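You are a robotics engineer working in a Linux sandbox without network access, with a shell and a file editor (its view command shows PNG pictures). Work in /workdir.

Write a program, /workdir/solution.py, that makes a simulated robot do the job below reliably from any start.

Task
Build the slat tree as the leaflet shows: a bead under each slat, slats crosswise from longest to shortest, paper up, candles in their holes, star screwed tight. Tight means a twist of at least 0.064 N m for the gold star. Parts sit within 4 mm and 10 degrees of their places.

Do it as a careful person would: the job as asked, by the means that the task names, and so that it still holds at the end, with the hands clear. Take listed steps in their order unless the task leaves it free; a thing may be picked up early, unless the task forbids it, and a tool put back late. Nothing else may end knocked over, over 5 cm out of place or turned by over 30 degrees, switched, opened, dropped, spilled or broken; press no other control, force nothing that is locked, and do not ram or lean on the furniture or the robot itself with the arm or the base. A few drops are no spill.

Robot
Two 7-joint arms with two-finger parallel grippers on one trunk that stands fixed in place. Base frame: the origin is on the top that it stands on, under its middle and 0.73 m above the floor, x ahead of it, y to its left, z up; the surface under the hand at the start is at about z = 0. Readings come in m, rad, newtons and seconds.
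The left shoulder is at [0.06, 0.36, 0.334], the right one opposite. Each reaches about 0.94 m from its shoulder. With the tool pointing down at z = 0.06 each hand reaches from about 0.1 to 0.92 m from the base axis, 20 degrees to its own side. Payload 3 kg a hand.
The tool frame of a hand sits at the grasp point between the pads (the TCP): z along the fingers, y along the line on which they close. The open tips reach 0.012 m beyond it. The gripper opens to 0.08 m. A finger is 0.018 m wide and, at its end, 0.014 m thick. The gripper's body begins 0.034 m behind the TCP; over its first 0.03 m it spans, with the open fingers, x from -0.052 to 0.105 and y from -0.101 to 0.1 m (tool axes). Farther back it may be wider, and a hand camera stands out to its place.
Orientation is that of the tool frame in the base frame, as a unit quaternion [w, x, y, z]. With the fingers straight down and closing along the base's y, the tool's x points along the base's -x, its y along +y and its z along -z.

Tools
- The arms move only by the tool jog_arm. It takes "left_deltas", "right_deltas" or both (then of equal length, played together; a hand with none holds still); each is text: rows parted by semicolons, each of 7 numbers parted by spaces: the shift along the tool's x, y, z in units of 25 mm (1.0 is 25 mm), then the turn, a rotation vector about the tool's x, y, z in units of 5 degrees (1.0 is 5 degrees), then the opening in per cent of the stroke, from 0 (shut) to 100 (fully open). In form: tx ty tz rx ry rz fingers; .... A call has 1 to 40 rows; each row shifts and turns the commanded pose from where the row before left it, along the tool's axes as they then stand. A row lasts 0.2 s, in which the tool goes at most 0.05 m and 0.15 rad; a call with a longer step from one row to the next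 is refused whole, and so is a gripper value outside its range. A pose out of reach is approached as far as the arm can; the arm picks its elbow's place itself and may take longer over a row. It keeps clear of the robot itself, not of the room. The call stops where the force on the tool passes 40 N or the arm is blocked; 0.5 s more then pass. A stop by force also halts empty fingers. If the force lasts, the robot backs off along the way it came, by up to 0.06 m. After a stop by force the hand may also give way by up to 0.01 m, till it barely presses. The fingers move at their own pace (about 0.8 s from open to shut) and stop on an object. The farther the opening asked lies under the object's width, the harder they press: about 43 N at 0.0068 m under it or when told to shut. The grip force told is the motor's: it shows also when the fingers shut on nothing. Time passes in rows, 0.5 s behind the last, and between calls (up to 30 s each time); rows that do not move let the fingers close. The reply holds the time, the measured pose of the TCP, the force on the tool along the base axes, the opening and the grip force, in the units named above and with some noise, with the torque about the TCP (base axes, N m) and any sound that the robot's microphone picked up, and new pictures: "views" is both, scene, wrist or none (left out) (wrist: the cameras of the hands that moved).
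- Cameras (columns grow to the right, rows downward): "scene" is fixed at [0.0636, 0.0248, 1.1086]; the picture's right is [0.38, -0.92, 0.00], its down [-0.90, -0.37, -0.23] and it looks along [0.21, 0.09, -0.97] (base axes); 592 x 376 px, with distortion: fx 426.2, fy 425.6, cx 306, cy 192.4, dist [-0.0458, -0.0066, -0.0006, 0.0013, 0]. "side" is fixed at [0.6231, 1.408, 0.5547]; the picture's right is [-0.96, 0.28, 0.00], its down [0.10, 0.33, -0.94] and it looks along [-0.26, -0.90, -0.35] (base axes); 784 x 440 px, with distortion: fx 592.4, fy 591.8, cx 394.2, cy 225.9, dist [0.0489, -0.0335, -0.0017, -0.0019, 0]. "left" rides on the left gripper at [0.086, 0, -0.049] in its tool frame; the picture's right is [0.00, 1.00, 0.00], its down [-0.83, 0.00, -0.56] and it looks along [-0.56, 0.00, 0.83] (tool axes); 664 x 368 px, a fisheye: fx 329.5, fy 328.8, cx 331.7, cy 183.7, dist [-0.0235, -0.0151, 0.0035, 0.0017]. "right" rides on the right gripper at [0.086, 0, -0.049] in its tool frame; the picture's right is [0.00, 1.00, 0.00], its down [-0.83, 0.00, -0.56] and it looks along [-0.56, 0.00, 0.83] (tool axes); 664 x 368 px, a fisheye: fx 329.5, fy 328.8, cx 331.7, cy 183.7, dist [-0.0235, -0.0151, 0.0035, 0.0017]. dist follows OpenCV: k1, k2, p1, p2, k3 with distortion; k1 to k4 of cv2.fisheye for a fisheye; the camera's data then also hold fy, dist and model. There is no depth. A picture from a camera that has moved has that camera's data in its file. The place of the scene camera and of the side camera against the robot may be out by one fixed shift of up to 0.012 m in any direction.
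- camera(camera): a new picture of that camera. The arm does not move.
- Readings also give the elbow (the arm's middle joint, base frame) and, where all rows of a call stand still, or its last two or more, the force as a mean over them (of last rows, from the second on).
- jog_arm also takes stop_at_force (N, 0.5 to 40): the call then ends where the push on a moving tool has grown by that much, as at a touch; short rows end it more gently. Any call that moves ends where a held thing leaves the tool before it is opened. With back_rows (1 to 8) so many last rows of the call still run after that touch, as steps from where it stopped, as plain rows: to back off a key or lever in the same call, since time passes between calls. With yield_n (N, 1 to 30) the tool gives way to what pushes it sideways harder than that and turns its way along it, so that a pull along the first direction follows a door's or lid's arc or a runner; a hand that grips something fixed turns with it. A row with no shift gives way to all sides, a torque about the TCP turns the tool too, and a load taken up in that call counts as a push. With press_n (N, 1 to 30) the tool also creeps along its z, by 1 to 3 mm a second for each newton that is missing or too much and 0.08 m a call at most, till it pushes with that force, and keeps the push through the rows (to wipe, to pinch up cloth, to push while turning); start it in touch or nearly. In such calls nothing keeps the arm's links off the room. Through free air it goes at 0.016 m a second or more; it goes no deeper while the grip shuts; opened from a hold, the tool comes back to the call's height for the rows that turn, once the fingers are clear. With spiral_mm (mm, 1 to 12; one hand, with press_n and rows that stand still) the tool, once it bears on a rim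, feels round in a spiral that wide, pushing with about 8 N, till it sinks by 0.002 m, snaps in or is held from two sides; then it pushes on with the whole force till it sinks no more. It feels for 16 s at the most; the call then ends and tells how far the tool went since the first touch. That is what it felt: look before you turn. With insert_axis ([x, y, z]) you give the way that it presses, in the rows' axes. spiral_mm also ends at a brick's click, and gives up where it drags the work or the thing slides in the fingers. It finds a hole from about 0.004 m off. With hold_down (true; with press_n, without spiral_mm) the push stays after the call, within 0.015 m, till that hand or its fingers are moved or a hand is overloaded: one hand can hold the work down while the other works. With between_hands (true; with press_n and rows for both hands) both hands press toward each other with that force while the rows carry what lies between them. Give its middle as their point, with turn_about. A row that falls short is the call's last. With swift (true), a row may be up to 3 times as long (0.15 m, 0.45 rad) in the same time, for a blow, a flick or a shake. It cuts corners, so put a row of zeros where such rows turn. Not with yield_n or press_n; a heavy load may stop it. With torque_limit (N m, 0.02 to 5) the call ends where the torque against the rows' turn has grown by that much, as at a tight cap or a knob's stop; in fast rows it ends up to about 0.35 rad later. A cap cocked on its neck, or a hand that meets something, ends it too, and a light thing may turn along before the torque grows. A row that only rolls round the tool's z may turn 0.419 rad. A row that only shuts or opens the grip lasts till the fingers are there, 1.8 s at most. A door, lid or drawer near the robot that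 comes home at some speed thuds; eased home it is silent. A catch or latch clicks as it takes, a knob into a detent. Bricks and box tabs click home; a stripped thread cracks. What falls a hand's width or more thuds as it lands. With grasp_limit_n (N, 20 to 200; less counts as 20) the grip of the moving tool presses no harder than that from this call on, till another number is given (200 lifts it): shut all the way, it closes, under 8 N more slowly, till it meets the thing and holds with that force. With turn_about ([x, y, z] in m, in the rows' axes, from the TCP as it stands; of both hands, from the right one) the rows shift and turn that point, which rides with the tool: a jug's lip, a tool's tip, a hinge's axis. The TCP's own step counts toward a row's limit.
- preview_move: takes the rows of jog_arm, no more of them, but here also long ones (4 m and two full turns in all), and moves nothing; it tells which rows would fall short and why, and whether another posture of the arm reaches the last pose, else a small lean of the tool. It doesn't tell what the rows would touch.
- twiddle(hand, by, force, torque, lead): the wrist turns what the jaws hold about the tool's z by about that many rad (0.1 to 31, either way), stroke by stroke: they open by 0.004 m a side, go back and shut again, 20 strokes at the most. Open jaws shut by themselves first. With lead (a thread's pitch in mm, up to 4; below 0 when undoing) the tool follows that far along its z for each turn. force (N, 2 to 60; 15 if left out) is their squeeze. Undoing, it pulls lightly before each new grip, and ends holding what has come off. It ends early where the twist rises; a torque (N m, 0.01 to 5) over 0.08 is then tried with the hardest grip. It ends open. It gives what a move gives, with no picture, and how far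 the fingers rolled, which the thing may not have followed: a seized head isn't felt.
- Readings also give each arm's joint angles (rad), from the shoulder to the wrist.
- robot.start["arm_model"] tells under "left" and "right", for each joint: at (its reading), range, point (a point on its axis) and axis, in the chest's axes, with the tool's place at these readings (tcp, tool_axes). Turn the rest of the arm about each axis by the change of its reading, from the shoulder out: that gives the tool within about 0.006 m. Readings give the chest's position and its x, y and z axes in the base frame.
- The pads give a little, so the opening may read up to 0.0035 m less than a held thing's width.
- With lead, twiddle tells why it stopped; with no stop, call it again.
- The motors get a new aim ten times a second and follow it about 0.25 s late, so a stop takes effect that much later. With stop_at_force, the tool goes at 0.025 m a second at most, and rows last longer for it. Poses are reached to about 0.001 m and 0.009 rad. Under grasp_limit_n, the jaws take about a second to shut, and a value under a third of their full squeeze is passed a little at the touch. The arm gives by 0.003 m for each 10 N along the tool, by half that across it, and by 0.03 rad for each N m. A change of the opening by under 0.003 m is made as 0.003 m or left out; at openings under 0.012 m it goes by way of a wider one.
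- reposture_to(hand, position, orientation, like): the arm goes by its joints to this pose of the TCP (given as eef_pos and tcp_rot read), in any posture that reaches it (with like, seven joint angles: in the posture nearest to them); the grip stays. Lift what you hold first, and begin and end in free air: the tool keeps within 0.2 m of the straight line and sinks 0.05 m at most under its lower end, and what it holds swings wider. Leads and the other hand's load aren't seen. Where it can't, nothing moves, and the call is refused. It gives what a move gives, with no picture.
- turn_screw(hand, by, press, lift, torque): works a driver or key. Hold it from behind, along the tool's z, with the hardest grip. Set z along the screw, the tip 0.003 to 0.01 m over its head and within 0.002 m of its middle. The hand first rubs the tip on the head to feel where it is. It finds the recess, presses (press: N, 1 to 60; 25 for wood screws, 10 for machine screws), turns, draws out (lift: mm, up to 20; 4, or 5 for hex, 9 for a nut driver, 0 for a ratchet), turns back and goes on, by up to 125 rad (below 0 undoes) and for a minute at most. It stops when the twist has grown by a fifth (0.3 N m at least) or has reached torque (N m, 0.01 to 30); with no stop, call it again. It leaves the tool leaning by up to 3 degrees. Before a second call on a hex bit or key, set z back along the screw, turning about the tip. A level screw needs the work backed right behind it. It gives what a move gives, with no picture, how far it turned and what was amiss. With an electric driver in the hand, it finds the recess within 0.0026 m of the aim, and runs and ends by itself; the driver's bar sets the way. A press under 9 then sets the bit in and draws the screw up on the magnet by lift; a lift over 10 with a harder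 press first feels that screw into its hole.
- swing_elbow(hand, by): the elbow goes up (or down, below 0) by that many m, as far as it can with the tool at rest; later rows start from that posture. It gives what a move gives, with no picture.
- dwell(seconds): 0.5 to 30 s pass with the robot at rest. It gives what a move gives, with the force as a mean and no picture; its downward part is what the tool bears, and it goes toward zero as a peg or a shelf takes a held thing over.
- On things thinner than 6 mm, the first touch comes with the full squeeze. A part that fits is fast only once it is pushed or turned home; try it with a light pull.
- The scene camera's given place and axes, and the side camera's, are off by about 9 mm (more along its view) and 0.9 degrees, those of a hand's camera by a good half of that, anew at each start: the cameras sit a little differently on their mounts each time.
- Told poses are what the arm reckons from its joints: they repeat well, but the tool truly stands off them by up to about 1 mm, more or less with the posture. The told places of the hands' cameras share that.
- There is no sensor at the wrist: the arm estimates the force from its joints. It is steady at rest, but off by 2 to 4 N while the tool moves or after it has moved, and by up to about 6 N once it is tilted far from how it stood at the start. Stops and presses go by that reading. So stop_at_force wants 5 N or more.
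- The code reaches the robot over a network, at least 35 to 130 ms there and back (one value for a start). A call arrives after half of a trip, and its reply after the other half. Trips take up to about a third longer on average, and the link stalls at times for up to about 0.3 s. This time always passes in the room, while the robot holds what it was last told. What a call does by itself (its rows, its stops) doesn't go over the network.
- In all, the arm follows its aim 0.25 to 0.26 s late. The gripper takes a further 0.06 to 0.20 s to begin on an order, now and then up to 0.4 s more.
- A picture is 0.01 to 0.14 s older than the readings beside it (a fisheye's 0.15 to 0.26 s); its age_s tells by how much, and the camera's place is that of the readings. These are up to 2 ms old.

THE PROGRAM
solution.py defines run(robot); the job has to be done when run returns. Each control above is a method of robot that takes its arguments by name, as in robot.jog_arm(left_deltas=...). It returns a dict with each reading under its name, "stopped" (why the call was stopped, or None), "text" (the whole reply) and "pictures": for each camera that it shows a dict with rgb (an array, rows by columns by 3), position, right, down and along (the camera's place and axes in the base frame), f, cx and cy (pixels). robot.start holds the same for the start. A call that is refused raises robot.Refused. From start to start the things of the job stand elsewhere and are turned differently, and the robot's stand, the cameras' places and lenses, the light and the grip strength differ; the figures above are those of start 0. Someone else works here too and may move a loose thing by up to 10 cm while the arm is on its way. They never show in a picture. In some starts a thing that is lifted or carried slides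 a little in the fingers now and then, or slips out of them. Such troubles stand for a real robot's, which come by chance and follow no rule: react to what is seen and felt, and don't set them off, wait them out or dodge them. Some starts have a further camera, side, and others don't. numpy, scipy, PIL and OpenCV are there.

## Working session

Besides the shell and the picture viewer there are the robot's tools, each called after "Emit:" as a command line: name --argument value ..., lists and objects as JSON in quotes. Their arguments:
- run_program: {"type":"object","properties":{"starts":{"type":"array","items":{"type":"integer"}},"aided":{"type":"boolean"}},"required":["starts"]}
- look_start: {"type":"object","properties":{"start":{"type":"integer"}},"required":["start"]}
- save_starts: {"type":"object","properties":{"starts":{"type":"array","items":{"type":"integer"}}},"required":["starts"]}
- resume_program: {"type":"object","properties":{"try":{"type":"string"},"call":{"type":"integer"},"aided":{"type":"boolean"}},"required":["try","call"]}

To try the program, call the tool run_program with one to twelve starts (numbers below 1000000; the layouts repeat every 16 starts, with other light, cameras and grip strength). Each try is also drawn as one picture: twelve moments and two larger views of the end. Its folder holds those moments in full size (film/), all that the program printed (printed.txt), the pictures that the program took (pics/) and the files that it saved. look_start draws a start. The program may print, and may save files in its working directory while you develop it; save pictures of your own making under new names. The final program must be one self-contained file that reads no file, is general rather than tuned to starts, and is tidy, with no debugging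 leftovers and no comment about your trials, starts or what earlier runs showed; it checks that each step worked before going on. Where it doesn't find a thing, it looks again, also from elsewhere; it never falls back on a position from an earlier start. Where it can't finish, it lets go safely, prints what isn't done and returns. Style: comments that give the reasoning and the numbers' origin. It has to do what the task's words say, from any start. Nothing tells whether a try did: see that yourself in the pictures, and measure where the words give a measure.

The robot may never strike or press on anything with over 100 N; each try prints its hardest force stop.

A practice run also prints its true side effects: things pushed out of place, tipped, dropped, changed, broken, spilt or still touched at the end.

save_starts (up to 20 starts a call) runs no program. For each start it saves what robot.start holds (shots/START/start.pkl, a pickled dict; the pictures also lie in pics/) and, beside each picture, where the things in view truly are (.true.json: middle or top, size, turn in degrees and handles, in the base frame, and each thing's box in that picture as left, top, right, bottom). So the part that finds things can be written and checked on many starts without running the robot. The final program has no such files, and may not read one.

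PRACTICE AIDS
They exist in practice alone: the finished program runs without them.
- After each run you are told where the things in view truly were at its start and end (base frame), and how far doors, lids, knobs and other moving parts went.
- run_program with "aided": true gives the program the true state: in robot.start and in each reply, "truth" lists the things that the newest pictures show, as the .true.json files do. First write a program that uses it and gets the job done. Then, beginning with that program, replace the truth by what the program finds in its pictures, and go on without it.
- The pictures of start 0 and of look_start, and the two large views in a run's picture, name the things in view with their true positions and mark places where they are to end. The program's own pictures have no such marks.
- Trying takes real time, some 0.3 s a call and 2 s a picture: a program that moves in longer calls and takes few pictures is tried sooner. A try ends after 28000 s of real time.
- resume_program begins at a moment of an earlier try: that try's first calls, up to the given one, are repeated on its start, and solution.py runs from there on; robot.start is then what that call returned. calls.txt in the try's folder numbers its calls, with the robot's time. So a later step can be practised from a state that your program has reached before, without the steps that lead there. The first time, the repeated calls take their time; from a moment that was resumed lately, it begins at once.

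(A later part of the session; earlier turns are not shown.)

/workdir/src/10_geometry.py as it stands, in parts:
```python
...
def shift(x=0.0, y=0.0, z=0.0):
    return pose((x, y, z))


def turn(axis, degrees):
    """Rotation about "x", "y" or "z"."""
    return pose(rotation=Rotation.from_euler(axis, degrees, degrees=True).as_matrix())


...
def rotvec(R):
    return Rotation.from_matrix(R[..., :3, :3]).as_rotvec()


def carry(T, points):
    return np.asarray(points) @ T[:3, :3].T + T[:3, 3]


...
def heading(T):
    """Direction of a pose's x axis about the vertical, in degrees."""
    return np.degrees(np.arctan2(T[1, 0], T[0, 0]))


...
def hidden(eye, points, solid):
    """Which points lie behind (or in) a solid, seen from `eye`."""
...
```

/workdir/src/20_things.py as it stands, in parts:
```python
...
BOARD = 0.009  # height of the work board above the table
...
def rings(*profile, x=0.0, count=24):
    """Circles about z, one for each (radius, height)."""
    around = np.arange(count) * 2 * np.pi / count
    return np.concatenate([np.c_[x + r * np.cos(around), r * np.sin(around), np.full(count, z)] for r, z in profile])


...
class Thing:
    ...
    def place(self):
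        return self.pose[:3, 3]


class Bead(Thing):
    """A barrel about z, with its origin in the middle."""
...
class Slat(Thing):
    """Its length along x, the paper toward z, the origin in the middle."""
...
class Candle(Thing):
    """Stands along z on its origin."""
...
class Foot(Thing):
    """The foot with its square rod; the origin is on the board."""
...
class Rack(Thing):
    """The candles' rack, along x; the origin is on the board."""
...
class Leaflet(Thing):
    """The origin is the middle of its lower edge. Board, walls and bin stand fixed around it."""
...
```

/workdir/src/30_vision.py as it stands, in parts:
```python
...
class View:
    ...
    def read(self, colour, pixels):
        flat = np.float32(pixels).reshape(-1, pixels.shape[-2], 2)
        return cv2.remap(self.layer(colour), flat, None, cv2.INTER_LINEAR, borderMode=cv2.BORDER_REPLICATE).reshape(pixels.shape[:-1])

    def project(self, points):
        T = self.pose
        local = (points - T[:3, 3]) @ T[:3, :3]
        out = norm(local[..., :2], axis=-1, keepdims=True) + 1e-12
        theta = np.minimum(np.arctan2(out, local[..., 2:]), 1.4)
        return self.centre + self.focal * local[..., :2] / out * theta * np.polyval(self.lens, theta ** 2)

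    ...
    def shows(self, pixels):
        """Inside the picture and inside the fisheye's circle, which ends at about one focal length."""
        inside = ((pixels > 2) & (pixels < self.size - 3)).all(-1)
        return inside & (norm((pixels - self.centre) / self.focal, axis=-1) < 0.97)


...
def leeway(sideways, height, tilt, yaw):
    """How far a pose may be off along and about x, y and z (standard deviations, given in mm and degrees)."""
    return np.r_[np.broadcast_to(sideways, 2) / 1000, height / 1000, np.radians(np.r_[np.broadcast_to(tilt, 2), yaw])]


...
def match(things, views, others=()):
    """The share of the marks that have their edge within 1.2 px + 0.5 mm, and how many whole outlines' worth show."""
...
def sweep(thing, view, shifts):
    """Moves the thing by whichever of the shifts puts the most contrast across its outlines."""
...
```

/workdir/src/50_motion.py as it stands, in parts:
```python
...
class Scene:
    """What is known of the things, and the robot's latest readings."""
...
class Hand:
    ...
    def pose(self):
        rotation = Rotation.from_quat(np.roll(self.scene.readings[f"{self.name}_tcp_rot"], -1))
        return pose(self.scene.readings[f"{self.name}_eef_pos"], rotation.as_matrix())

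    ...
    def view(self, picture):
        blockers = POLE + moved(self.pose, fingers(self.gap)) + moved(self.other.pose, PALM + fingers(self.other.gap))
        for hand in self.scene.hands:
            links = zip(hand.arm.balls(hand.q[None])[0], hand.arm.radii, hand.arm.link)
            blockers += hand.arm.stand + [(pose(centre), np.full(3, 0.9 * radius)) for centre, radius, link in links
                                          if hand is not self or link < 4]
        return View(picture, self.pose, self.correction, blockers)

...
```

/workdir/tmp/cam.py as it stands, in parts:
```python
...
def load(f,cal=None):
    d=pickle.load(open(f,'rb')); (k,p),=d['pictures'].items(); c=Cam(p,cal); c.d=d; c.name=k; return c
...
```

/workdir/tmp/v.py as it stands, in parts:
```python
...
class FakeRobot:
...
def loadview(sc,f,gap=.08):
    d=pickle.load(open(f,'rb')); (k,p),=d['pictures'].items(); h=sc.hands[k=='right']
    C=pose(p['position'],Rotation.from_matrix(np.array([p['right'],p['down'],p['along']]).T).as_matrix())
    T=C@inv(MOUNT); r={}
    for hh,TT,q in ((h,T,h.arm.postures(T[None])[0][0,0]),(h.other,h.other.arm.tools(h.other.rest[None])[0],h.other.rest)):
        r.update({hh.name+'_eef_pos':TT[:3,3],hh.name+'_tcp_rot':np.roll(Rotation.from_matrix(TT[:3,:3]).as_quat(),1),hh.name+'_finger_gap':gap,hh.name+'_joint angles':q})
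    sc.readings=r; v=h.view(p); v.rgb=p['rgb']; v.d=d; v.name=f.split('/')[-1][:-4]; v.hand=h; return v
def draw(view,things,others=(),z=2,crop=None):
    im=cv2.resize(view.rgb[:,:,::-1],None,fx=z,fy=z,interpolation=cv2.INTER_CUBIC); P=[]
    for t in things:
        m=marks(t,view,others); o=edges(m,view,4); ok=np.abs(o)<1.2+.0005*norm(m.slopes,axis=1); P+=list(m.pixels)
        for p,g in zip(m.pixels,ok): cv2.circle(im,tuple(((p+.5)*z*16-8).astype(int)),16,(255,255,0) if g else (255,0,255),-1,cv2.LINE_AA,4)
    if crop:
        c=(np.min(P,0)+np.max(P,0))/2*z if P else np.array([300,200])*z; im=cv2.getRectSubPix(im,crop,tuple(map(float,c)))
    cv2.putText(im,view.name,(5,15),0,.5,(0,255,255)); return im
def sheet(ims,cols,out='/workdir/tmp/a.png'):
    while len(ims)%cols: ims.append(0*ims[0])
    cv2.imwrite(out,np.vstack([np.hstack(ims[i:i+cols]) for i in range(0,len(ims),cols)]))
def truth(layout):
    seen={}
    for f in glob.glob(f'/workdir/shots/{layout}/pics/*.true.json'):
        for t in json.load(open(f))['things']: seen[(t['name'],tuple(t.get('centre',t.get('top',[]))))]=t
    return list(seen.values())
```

View /workdir/tmp/a.png

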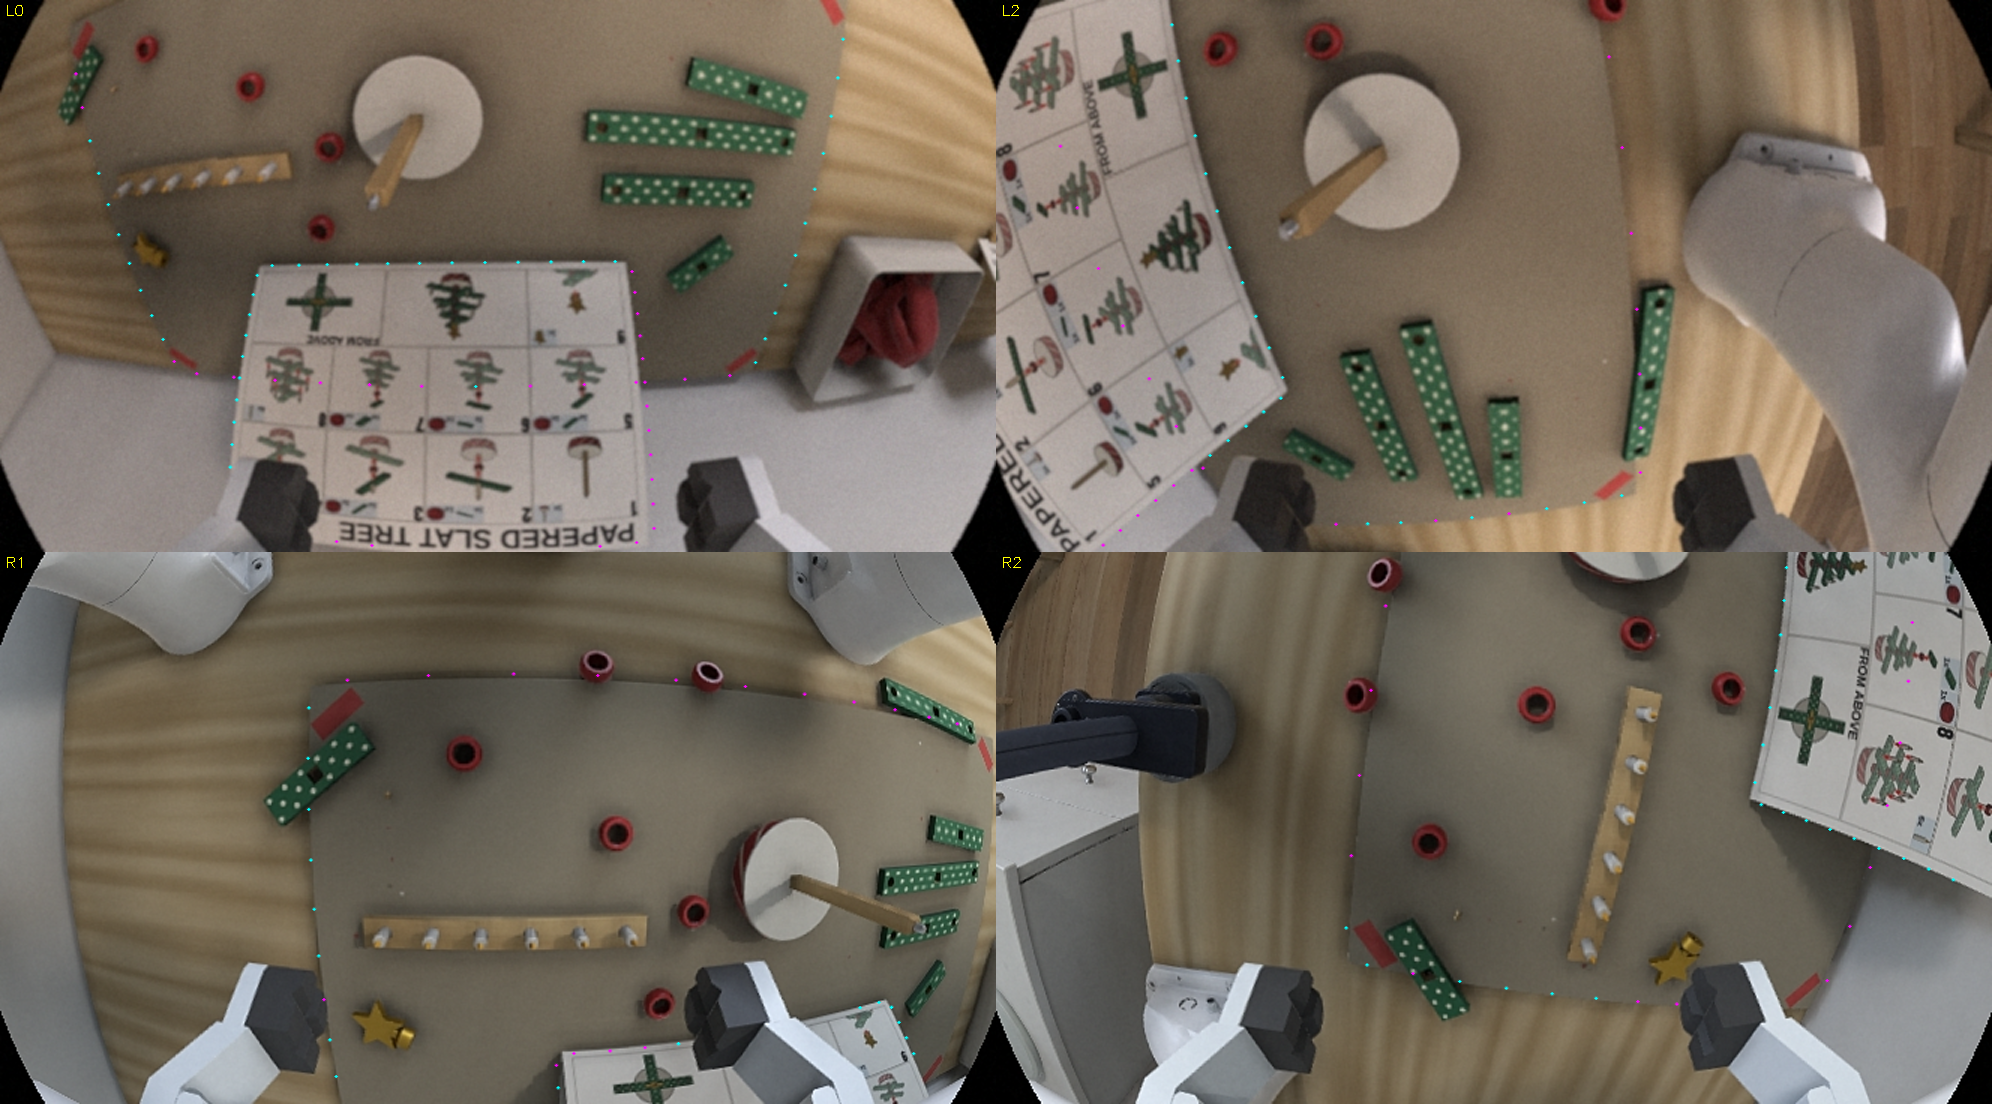

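```bash
cd /workdir && python - <<'E'
import pickle,json
d=pickle.load(open('runs/026_start17/R1.pkl','rb')); print(d.keys()); 
for t in d.get('truth',[])[:20]: print(t)
print({k:v for k,v in d['pictures']['right'].items() if k!='rgb'})
t=json.load(open('shots/1/pics/000_scene.true.json')); print(t.keys()); 
for x in t['things']: print(x)
E
ls runs/026_start17 shots/1/pics; cat tmp/tr.py
```

```text
dict_keys(['stopped', 'text', 'taken', 'pictures', 'things'])
{'position': array([ 0.2708, -0.0414,  0.4297]), 'right': array([4.0e-04, 1.0e+00, 3.9e-03]), 'down': array([ 9.974e-01, -7.000e-04,  7.280e-02]), 'along': array([ 0.0728,  0.0038, -0.9974]), 'f': 329.5, 'cx': 331.7, 'cy': 183.7, 'fy': 328.8, 'dist': array([-0.0235, -0.0151,  0.0035,  0.0017]), 'model': 'fisheye', 'age_s': 0.188}
dict_keys(['time_s', 'things'])
{'name': 'red spacer bead', 'centre': [0.339, -0.104, 0.017], 'size': [0.03, 0.03, 0.015], 'yaw': -111.0, 'tilt': 0, 'foot_top_z': [0.009, 0.024], 'box': [371, 234, 381, 244]}
{'name': 'longest tree slat', 'centre': [0.374, 0.55, 0.015], 'size': [0.23, 0.03, 0.012], 'yaw': -90.0, 'tilt': 0, 'foot_top_z': [0.009, 0.021], 'box': [200, 77, 255, 125]}
{'name': 'red spacer bead', 'centre': [0.446, -0.081, 0.017], 'size': [0.03, 0.03, 0.015], 'yaw': 14.0, 'tilt': 0, 'foot_top_z': [0.009, 0.024], 'box': [387, 202, 397, 212]}
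{'name': 'extra long tree slat', 'centre': [0.23, 0.497, 0.015], 'size': [0.2, 0.03, 0.012], 'yaw': -85.0, 'tilt': 0, 'foot_top_z': [0.009, 0.021], 'box': [179, 119, 234, 161]}
{'name': 'red spacer bead', 'centre': [0.258, -0.166, 0.014], 'size': [0.03, 0.03, 0.015], 'yaw': -37.0, 'tilt': 42, 'foot_top_z': [-0.006, 0.034], 'box': [370, 269, 380, 280]}
{'name': 'long tree slat', 'centre': [0.439, 0.54, 0.015], 'size': [0.17, 0.03, 0.012], 'yaw': -90.0, 'tilt': 0, 'foot_top_z': [0.009, 0.021], 'box': [221, 71, 264, 108]}
{'name': 'red spacer bead', 'centre': [0.209, -0.006, 0.017], 'size': [0.03, 0.03, 0.015], 'yaw': -136.0, 'tilt': 0, 'foot_top_z': [0.009, 0.024], 'box': [316, 244, 327, 255]}
{'name': 'medium tree slat', 'centre': [0.309, 0.52, 0.015], 'size': [0.14, 0.03, 0.012], 'yaw': -90.0, 'tilt': 0, 'foot_top_z': [0.009, 0.021], 'box': [201, 103, 238, 136]}
{'name': 'red spacer bead', 'centre': [0.206, 0.085, 0.017], 'size': [0.03, 0.03, 0.015], 'yaw': 97.0, 'tilt': 0, 'foot_top_z': [0.009, 0.024], 'box': [293, 225, 302, 235]}
{'name': 'short tree slat', 'centre': [0.478, 0.159, 0.015], 'size': [0.11, 0.03, 0.012], 'yaw': 64.0, 'tilt': 0, 'foot_top_z': [0.009, 0.021], 'box': [327, 134, 349, 168]}
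{'name': 'red spacer bead', 'centre': [0.284, 0.086, 0.017], 'size': [0.03, 0.03, 0.015], 'yaw': -31.0, 'tilt': 0, 'foot_top_z': [0.009, 0.024], 'box': [310, 206, 319, 216]}
{'name': 'shortest tree slat', 'centre': [0.572, 0.535, 0.015], 'size': [0.08, 0.03, 0.012], 'yaw': -158.0, 'tilt': 0, 'foot_top_z': [0.009, 0.021], 'box': [262, 53, 279, 76]}
{'name': 'wooden peg candle', 'centre': [0.404, 0.12, 0.034], 'size': [0.011, 0.011, 0.049], 'yaw': -90.0, 'tilt': 0, 'foot_top_z': [0.009, 0.058]}
{'name': 'wooden peg candle', 'centre': [0.404, 0.078, 0.034], 'size': [0.011, 0.011, 0.049], 'yaw': -90.0, 'tilt': 0, 'foot_top_z': [0.009, 0.058]}
{'name': 'wooden peg candle', 'centre': [0.404, 0.036, 0.034], 'size': [0.011, 0.011, 0.049], 'yaw': -90.0, 'tilt': 0, 'foot_top_z': [0.009, 0.058]}
{'name': 'wooden peg candle', 'centre': [0.404, -0.006, 0.034], 'size': [0.011, 0.011, 0.049], 'yaw': -90.0, 'tilt': 0, 'foot_top_z': [0.009, 0.058]}
runs/026_start17:
L0.pkl
L0.png
L1.pkl
L1.png
L2.pkl
L2.png
L3.pkl
L3.png
L4.pkl
L4.png
R0.pkl
R0.png
R1.pkl
R1.png
R2.pkl
R2.png
R3.pkl
R3.png
R4.pkl
R4.png
S0.pkl
S0.png
calls.txt
film
film.png
log.txt
pics
printed.txt
solution.py

shots/1/pics:
000_left.json
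000_left.png
000_left.true.json
000_right.json
000_right.png
000_right.true.json
000_scene.json
000_scene.png
000_scene.true.json
000_side.json
000_side.png
000_side.true.json
import json,glob
for s in range(16):
    seen={}
    for f in glob.glob(f'shots/{s}/pics/*.true.json'):
        for t in json.load(open(f))['things']:
            seen[(t['name'],tuple(t.get('centre',t.get('top',[]))))]=t
    print('== ',s)
    out=[]
    for k in sorted(seen):
        t=seen[k]
        nm=t['name'].replace(' tree slat','').replace('red spacer ','').replace('wooden peg ','')
        if nm in('bead','candle','longest','extra long','long','medium','short','shortest'):
            c=t['centre']
            out.append(f"{nm}({c[0]},{c[1]},{c[2]}"+(f" y{t['yaw']:.0f}" if nm not in('bead','candle') else '')+(f" T{t['tilt']}" if t['tilt'] else '')+")")
        else: out.append('\n   '+str({a:b for a,b in t.items() if a!='box'}))
    print(' '.join(out))
```

```bash
cd /workdir && cat >> tmp/v.py <<'E'
NAMES={'longest':0,'extra long':1,'long':2,'medium':3,'short':4,'shortest':5}
def truethings(layout):
    B,S,C=[],[],[]
    for t in truth(layout):
        c=np.array(t['centre']); n=t['name']
        if 'bead' in n: x=Bead(pose(c)); B.append(x)
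        elif 'slat' in n: x=Slat(pose(c)@turn('z',t['yaw']),t['size'][0]); S.append(x)
        elif 'candle' in n: x=Candle(pose(c-[0,0,.0245])); C.append(x)
        x.true=t
    return B,sorted(S,key=lambda s:-s.length),sorted(C,key=lambda s:-s.place[1])
def survey(s):
    sc=Scene(FakeRobot(s%16)); return sc,{n:loadview(sc,f'/workdir/runs/026_start{s}/{n}.pkl') for n in 'L0 R0 L1 L2 L3 L4 R1 R2 R3 R4'.split()}
def cams(sc): return ' '.join(str(np.r_[h.correction[:3,3]*1000,np.degrees(rotvec(h.correction))]) for h in sc.hands)
E
cat > tmp/v2.py <<'E'
exec(open('/workdir/tmp/v.py').read())
ims=[]; W={}
for s in (0,17,34,51,68,85,102,119):
    sc,V=survey(s); views=list(V.values())
    t=time.time(); lf=Leaflet(shift(.5,.15,BOARD))
    sweep(lf,V['L0'],np.array([(x,y,0) for x in np.arange(-.1,.15,.008) for y in np.arange(-.3,.3,.008)]))
    fit([([lf],STANDING)],[V['L0']])
    fit([([lf],STANDING)],views,reach=24,cameras=leeway(6,6,.5,.5))
    B,S,C=truethings(s%16)
    foot=Foot(lf.pose@shift(-.17,0)); sweep(foot,V['L0'],np.array([(x,y,0) for x in np.arange(-.15,.15,.006) for y in np.arange(-.3,.3,.006)]))
    flat=[x for x in B+S if x.true['tilt']==0]
    for x in flat: x.pose[2,3]=x.level+(BOARD if x.place[2]>.011 else 0)
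    allt=[lf,foot]+B+S
    G=[([x],leeway(.4,.05,.05,.4)) for x in flat]+[([foot],STANDING)]
    fit(G,views,allt,reach=10,cameras=leeway(6,6,.5,.5))
    fit(G,views,allt,reach=4,cameras=leeway(6,6,.5,.5))
    fit([([lf],STANDING)],views,allt)
    rack=Rack(shift(C[0].place[0],C[0].place[1]-.105,BOARD)@turn('z',90)); C=[Candle(rack.pose@shift(x,0,.0005)) for x in Rack.sockets]
    print(s,lf.place*1000,'foot',(foot.place-lf.place)*1000,'%.1f'%heading(foot.pose),'rack',(rack.place-lf.place)*1000,cams(sc),'%.1f'%(time.time()-t))
    print('    ',*['%.2f'%match([x],views,allt).share for x in [lf,foot,rack,C[0]]+flat])
    W[s]=dict(cal=[h.correction for h in sc.hands],lf=lf.pose,foot=foot.pose,rack=rack.pose,flat=[(x.name,getattr(x,'length',0),x.pose) for x in flat])
    if s in(0,): ims+=[draw(V[n],allt+[rack]+C,allt+[rack]+C,z=3) for n in('R1','L2')]
pickle.dump(W,open('tmp/W.pkl','wb'))
sheet(ims,1)
E
python tmp/v2.py
```

```text
0 [531.62 228.39   9.03] foot [-172.06    1.47   -0.95] 3.1 rack [-127.62 -263.39   -0.03] [ 1.92 -6.12  3.82  0.07 -0.24  0.37] [-0.55  1.58  1.61 -0.93 -0.09  0.16] 2.3
     0.51 0.93 0.84 0.47 0.93 0.95 0.85 0.91 0.73 0.64 0.84 0.90 0.84
17 [537.16 280.37   8.99] foot [-177.72   -0.2    -0.88] 2.6 rack [-133.16 -265.37    0.01] [ 4.58  0.7  -1.39  0.5  -0.07 -0.05] [-0.19 -1.63 -3.99 -0.   -0.26 -0.61] 2.6
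     0.51 0.92 0.86 0.60 0.92 0.91 0.90 0.90 0.94 0.75 0.76 0.71 0.89 0.93 0.86
34 [532.95 179.62   8.88] foot [-173.19   -0.42   -1.01] -0.1 rack [-128.95 -264.62    0.12] [-3.65 -2.41 -4.06  0.29 -0.05  0.02] [ 0.28  4.9  15.34  0.17 -0.18  0.58] 2.6
     0.55 0.94 0.77 0.50 0.95 0.93 0.93 0.89 0.93 0.80 0.81 0.80 0.95 0.97 0.93
51 [536.63 -20.69   9.  ] foot [-177.41   -0.25   -1.01] 1.8 rack [-132.63 -264.31    0.  ] [-2.54 -0.56 -2.28  0.42  0.11 -0.13] [-2.47  0.62 -5.07 -0.06  0.26 -0.23] 2.6
     0.53 0.91 0.77 0.41 0.99 0.96 0.97 0.92 0.96 0.85 0.85 0.86 0.83 0.90 0.98 0.94
68 [531.15 230.43   9.  ] foot [-171.72    0.01   -1.15] 2.6 rack [-127.15 -265.43    0.  ] [ 0.76  3.    6.75  0.65 -0.24 -0.32] [-0.68  3.57 -7.16  0.25  0.07 -0.47] 2.4
     0.54 0.94 0.84 0.50 0.91 0.91 0.94 0.76 0.96 0.74 0.78 0.71 0.98 0.92
85 [534.62 180.15   8.9 ] foot [-177.21   -0.14   -0.38] 0.3 rack [-130.62 -265.15    0.1 ] [-1.16 -2.19  1.5  -0.05 -0.16  0.25] [ 5.54  1.08  1.72 -0.15 -0.56  0.22] 2.2
     0.49 0.92 0.69 0.30 0.92 0.93 0.91 0.74 0.75 0.76 0.89 0.95 0.89
102 [479.78 231.67   8.81] foot [-171.11   -1.28   -0.71] 1.4 rack [-125.78 -266.67    0.19] [-1.75 -3.02 -7.25 -0.65  0.16  0.58] [ 0.95  2.47 -4.35 -0.2   0.34 -0.29] 2.1
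     0.49 0.93 0.90 0.52 0.85 0.91 0.92 0.91 0.90 0.74 0.68 0.84 0.85
119 [531.12 277.65   9.03] foot [-171.84    0.97   -0.87] 2.7 rack [-127.12 -262.65   -0.03] [-0.77  6.4   5.75 -0.26  0.46  0.03] [ 0.71 -1.32 10.62  0.15  1.08  0.25] 2.2
     0.54 0.93 0.83 0.38 0.88 0.91 0.91 0.95 0.93 0.77 0.75 0.88 0.92 0.81
```

View /workdir/tmp/a.png

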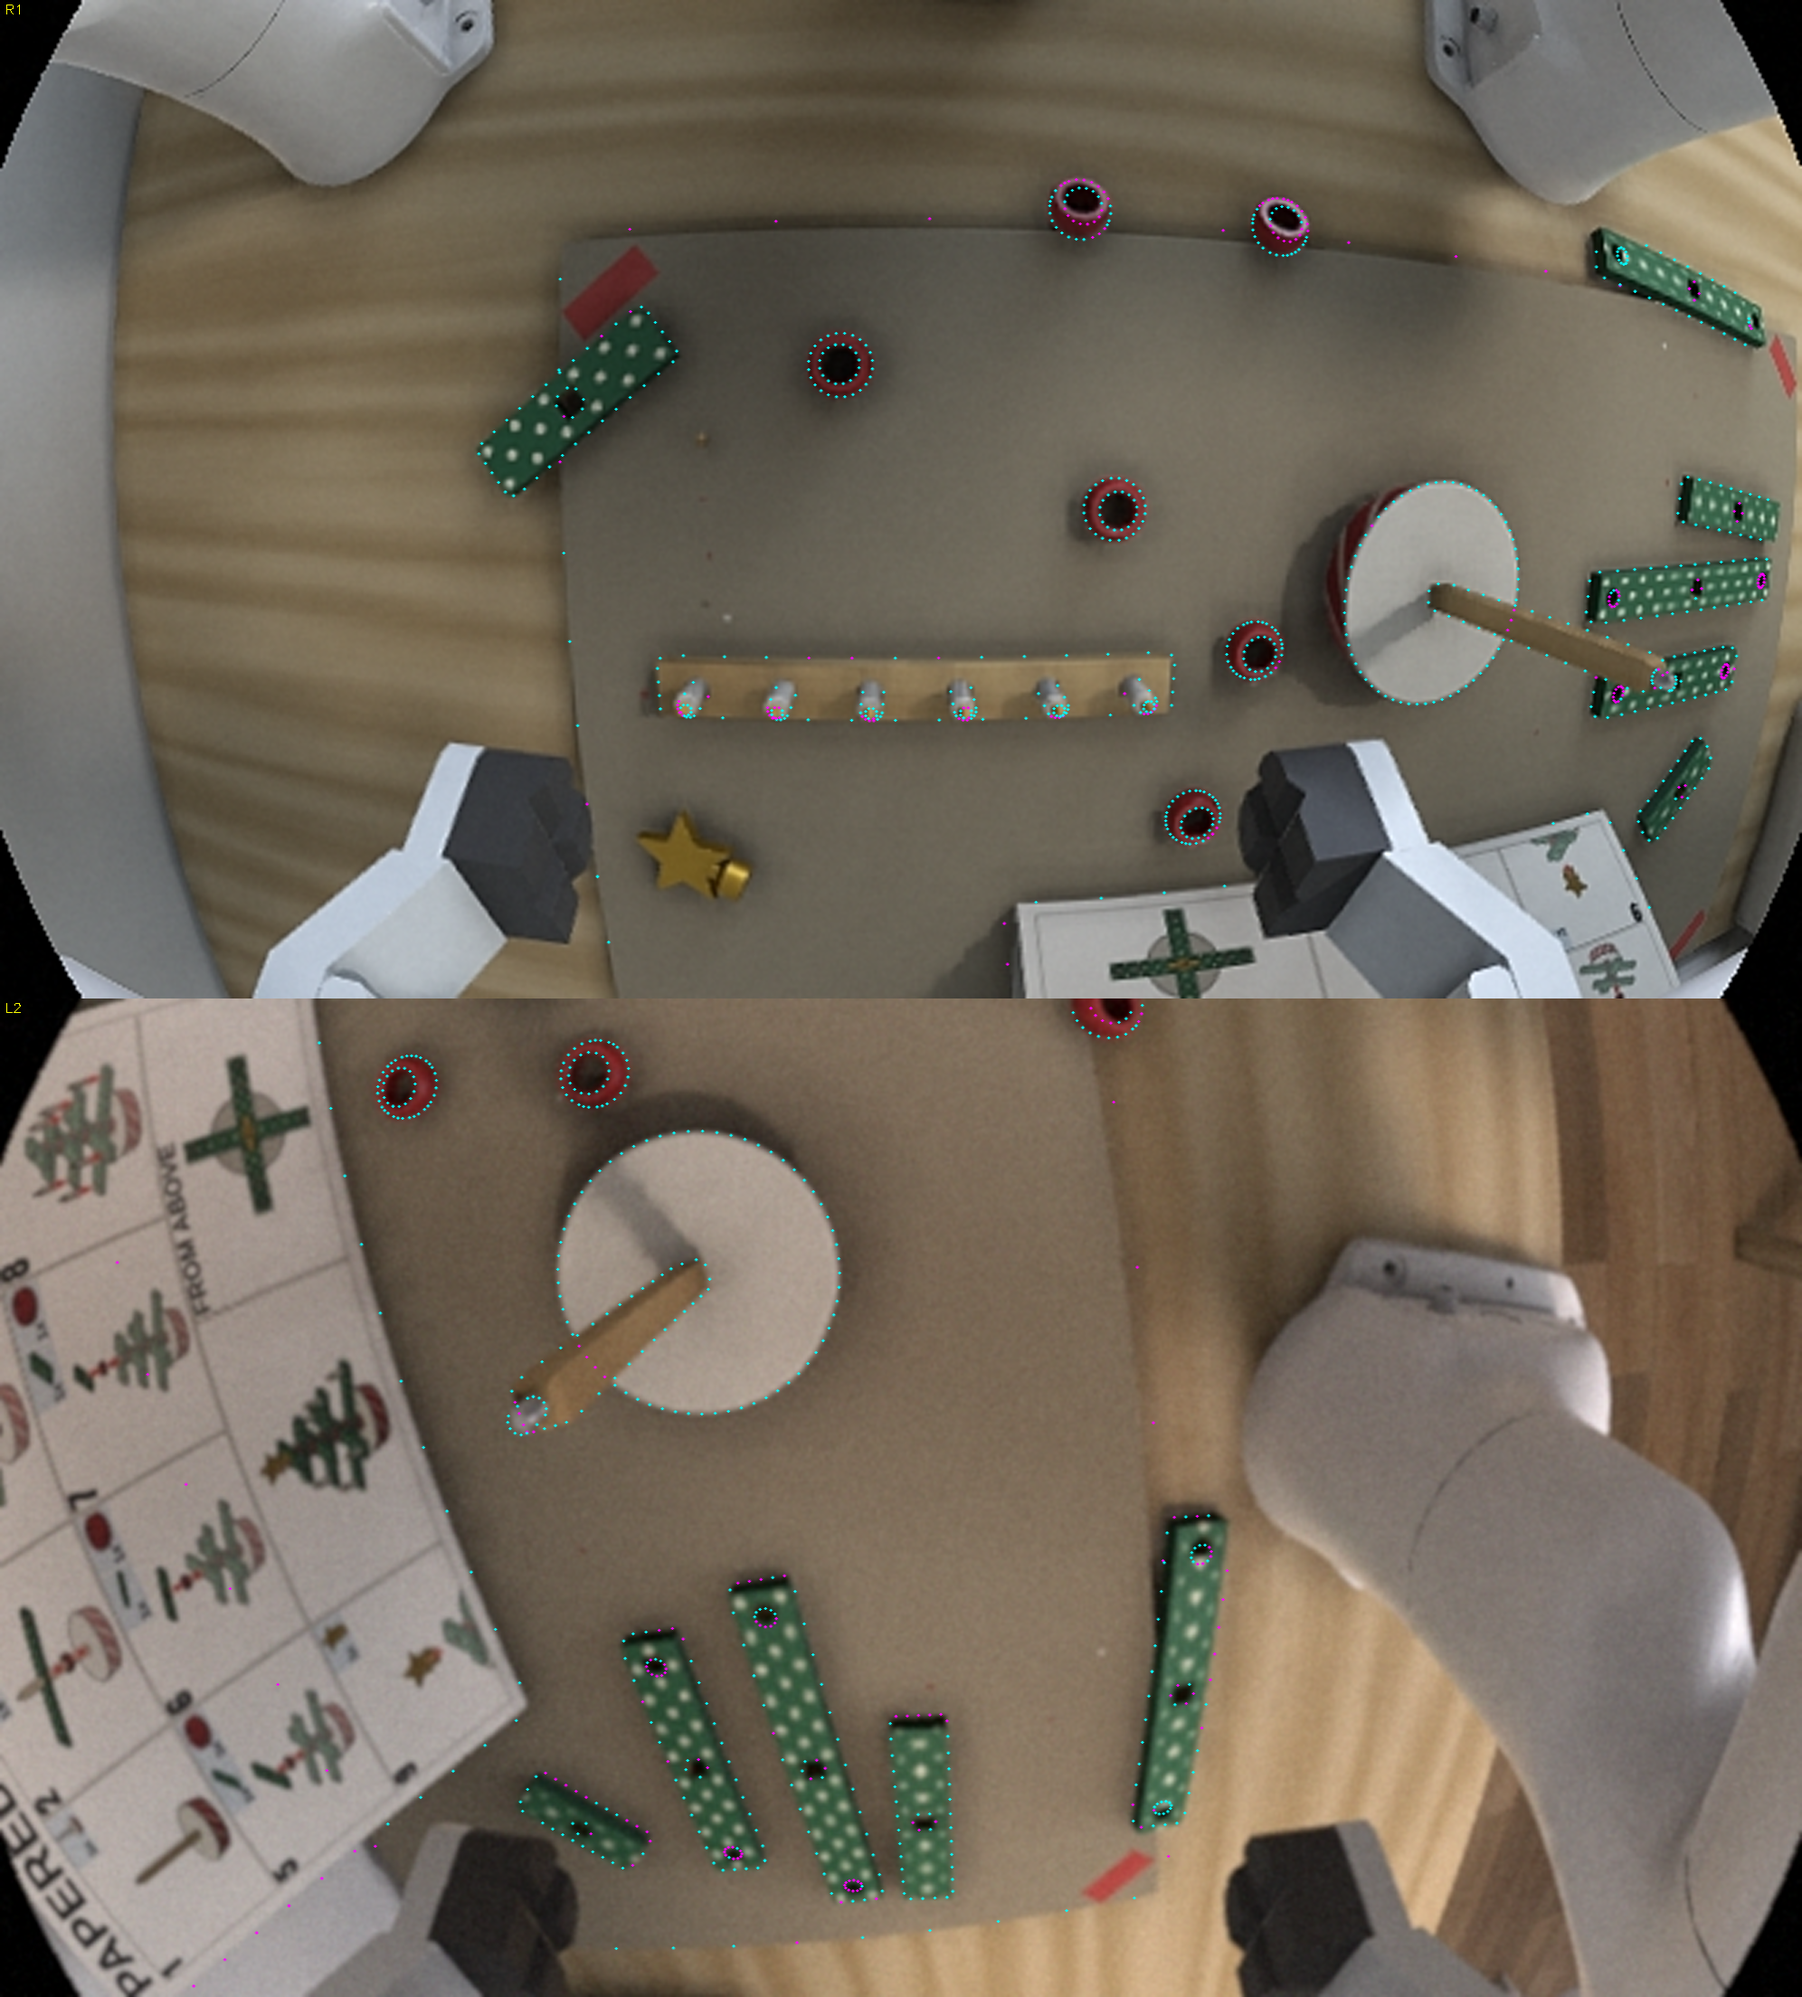

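```bash
cd /workdir
cat > tmp/v3.py <<'E'
exec(open('/workdir/tmp/v.py').read())
W=pickle.load(open('tmp/W.pkl','rb')); out=collections.defaultdict(list); raw=[]
for s in W:
    sc,V=survey(s); w=W[s]
    for h,c in zip(sc.hands,w['cal']): h.correction[:]=c
    for v in V.values():
        def col(P):
            P=np.array(P); px=v.project(P); ok=v.shows(px)&~hidden(v.pose[:3,3],P,v.blockers); px=np.round(px[ok]).astype(int)
            return np.median(v.rgb[px[:,1],px[:,0]],axis=0) if len(px)>3 else None
        b=col(carry(w['lf'],[(x,y,0) for x in np.arange(-.33,-.02,.02) for y in np.arange(-.4,.4,.02)]))
        raw.append(np.r_[b/b[1],b[1],np.median(v.rgb[...,1])])
        P={'white':carry(w['foot'],rings((.04,.036))),'wood':carry(w['rack'],[(x,0,.012) for x in np.arange(-.084,.09,.042) for _ in range(2)]),'rod':carry(w['foot'],[(0,0,z) for z in np.arange(.06,.19,.01)]),'table':carry(w['lf'],[(-.39,y,-.009) for y in np.arange(-.4,.4,.02)]),'leaflet':carry(w['lf']@Leaflet.sheet,[(0,y,z) for y in np.arange(-.2,.2,.02) for z in (.03,.1,.2)])}
        for k,p in list(P.items())+[('red',carry(T,rings((.012,.0075)))) if n=='bead' else ('green',carry(T,[(x,y,.006) for x in np.arange(-l/2+.005,l/2,.003) for y in(-.005,.005)])) for n,l,T in w['flat']]:
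            c=col(p)
            if c is not None: out[k].append(c/b)
        g=v.rgb/b; m=(g[...,2]/(g[...,0]+.02)<.35)&(g[...,1]/(g[...,0]+.02)>.65)&(g[...,0]>.4)
        if m.sum()>100: out['gold'].append(np.median(g[m],axis=0))
for k,c in out.items():
    c=np.array(c); r=c/c.mean(1,keepdims=True); print(k,len(c),np.median(c,0),'ratio',np.median(r,0),np.percentile(r,5,0),np.percentile(r,95,0),'bright',np.percentile(c.mean(1),[5,95]))
print(np.percentile(raw,[0,5,50,95,100],axis=0))
E
python tmp/v3.py
```

```text
white 72 [1.59 1.67 1.88] ratio [0.93 0.97 1.1 ] [0.92 0.96 1.09] [0.94 0.98 1.11] bright [1.57 1.85]
wood 63 [1.27 1.14 0.98] ratio [1.12 1.02 0.86] [0.99 0.98 0.83] [1.15 1.03 1.04] bright [0.97 1.38]
rod 63 [1.13 0.99 0.84] ratio [1.14 1.02 0.83] [1.12 1.   0.79] [1.19 1.03 0.87] bright [0.78 1.32]
leaflet 65 [1.58 1.68 1.95] ratio [0.91 0.97 1.12] [0.9  0.95 1.11] [0.93 0.98 1.14] bright [1.58 1.93]
red 276 [1.03 0.48 0.55] ratio [1.48 0.71 0.82] [1.25 0.63 0.74] [1.62 0.82 0.94] bright [0.55 0.99]
green 323 [0.47 0.84 0.72] ratio [0.68 1.24 1.07] [0.63 1.17 1.05] [0.75 1.3  1.1 ] bright [0.48 0.94]
gold 57 [1.06 0.88 0.35] ratio [1.39 1.15 0.46] [1.38 1.14 0.34] [1.49 1.19 0.48] bright [0.5  0.94]
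table 64 [1.03 0.97 0.89] ratio [1.07 1.01 0.92] [1.04 0.99 0.89] [1.1  1.02 0.96] bright [0.88 1.27]
[[  1.01   1.     0.79  70.    78.  ]
 [  1.03   1.     0.81  76.    83.9 ]
 [  1.08   1.     0.84  94.    99.  ]
 [  1.15   1.     0.87 109.   117.05]
 [  1.17   1.     0.88 116.   123.  ]]
```

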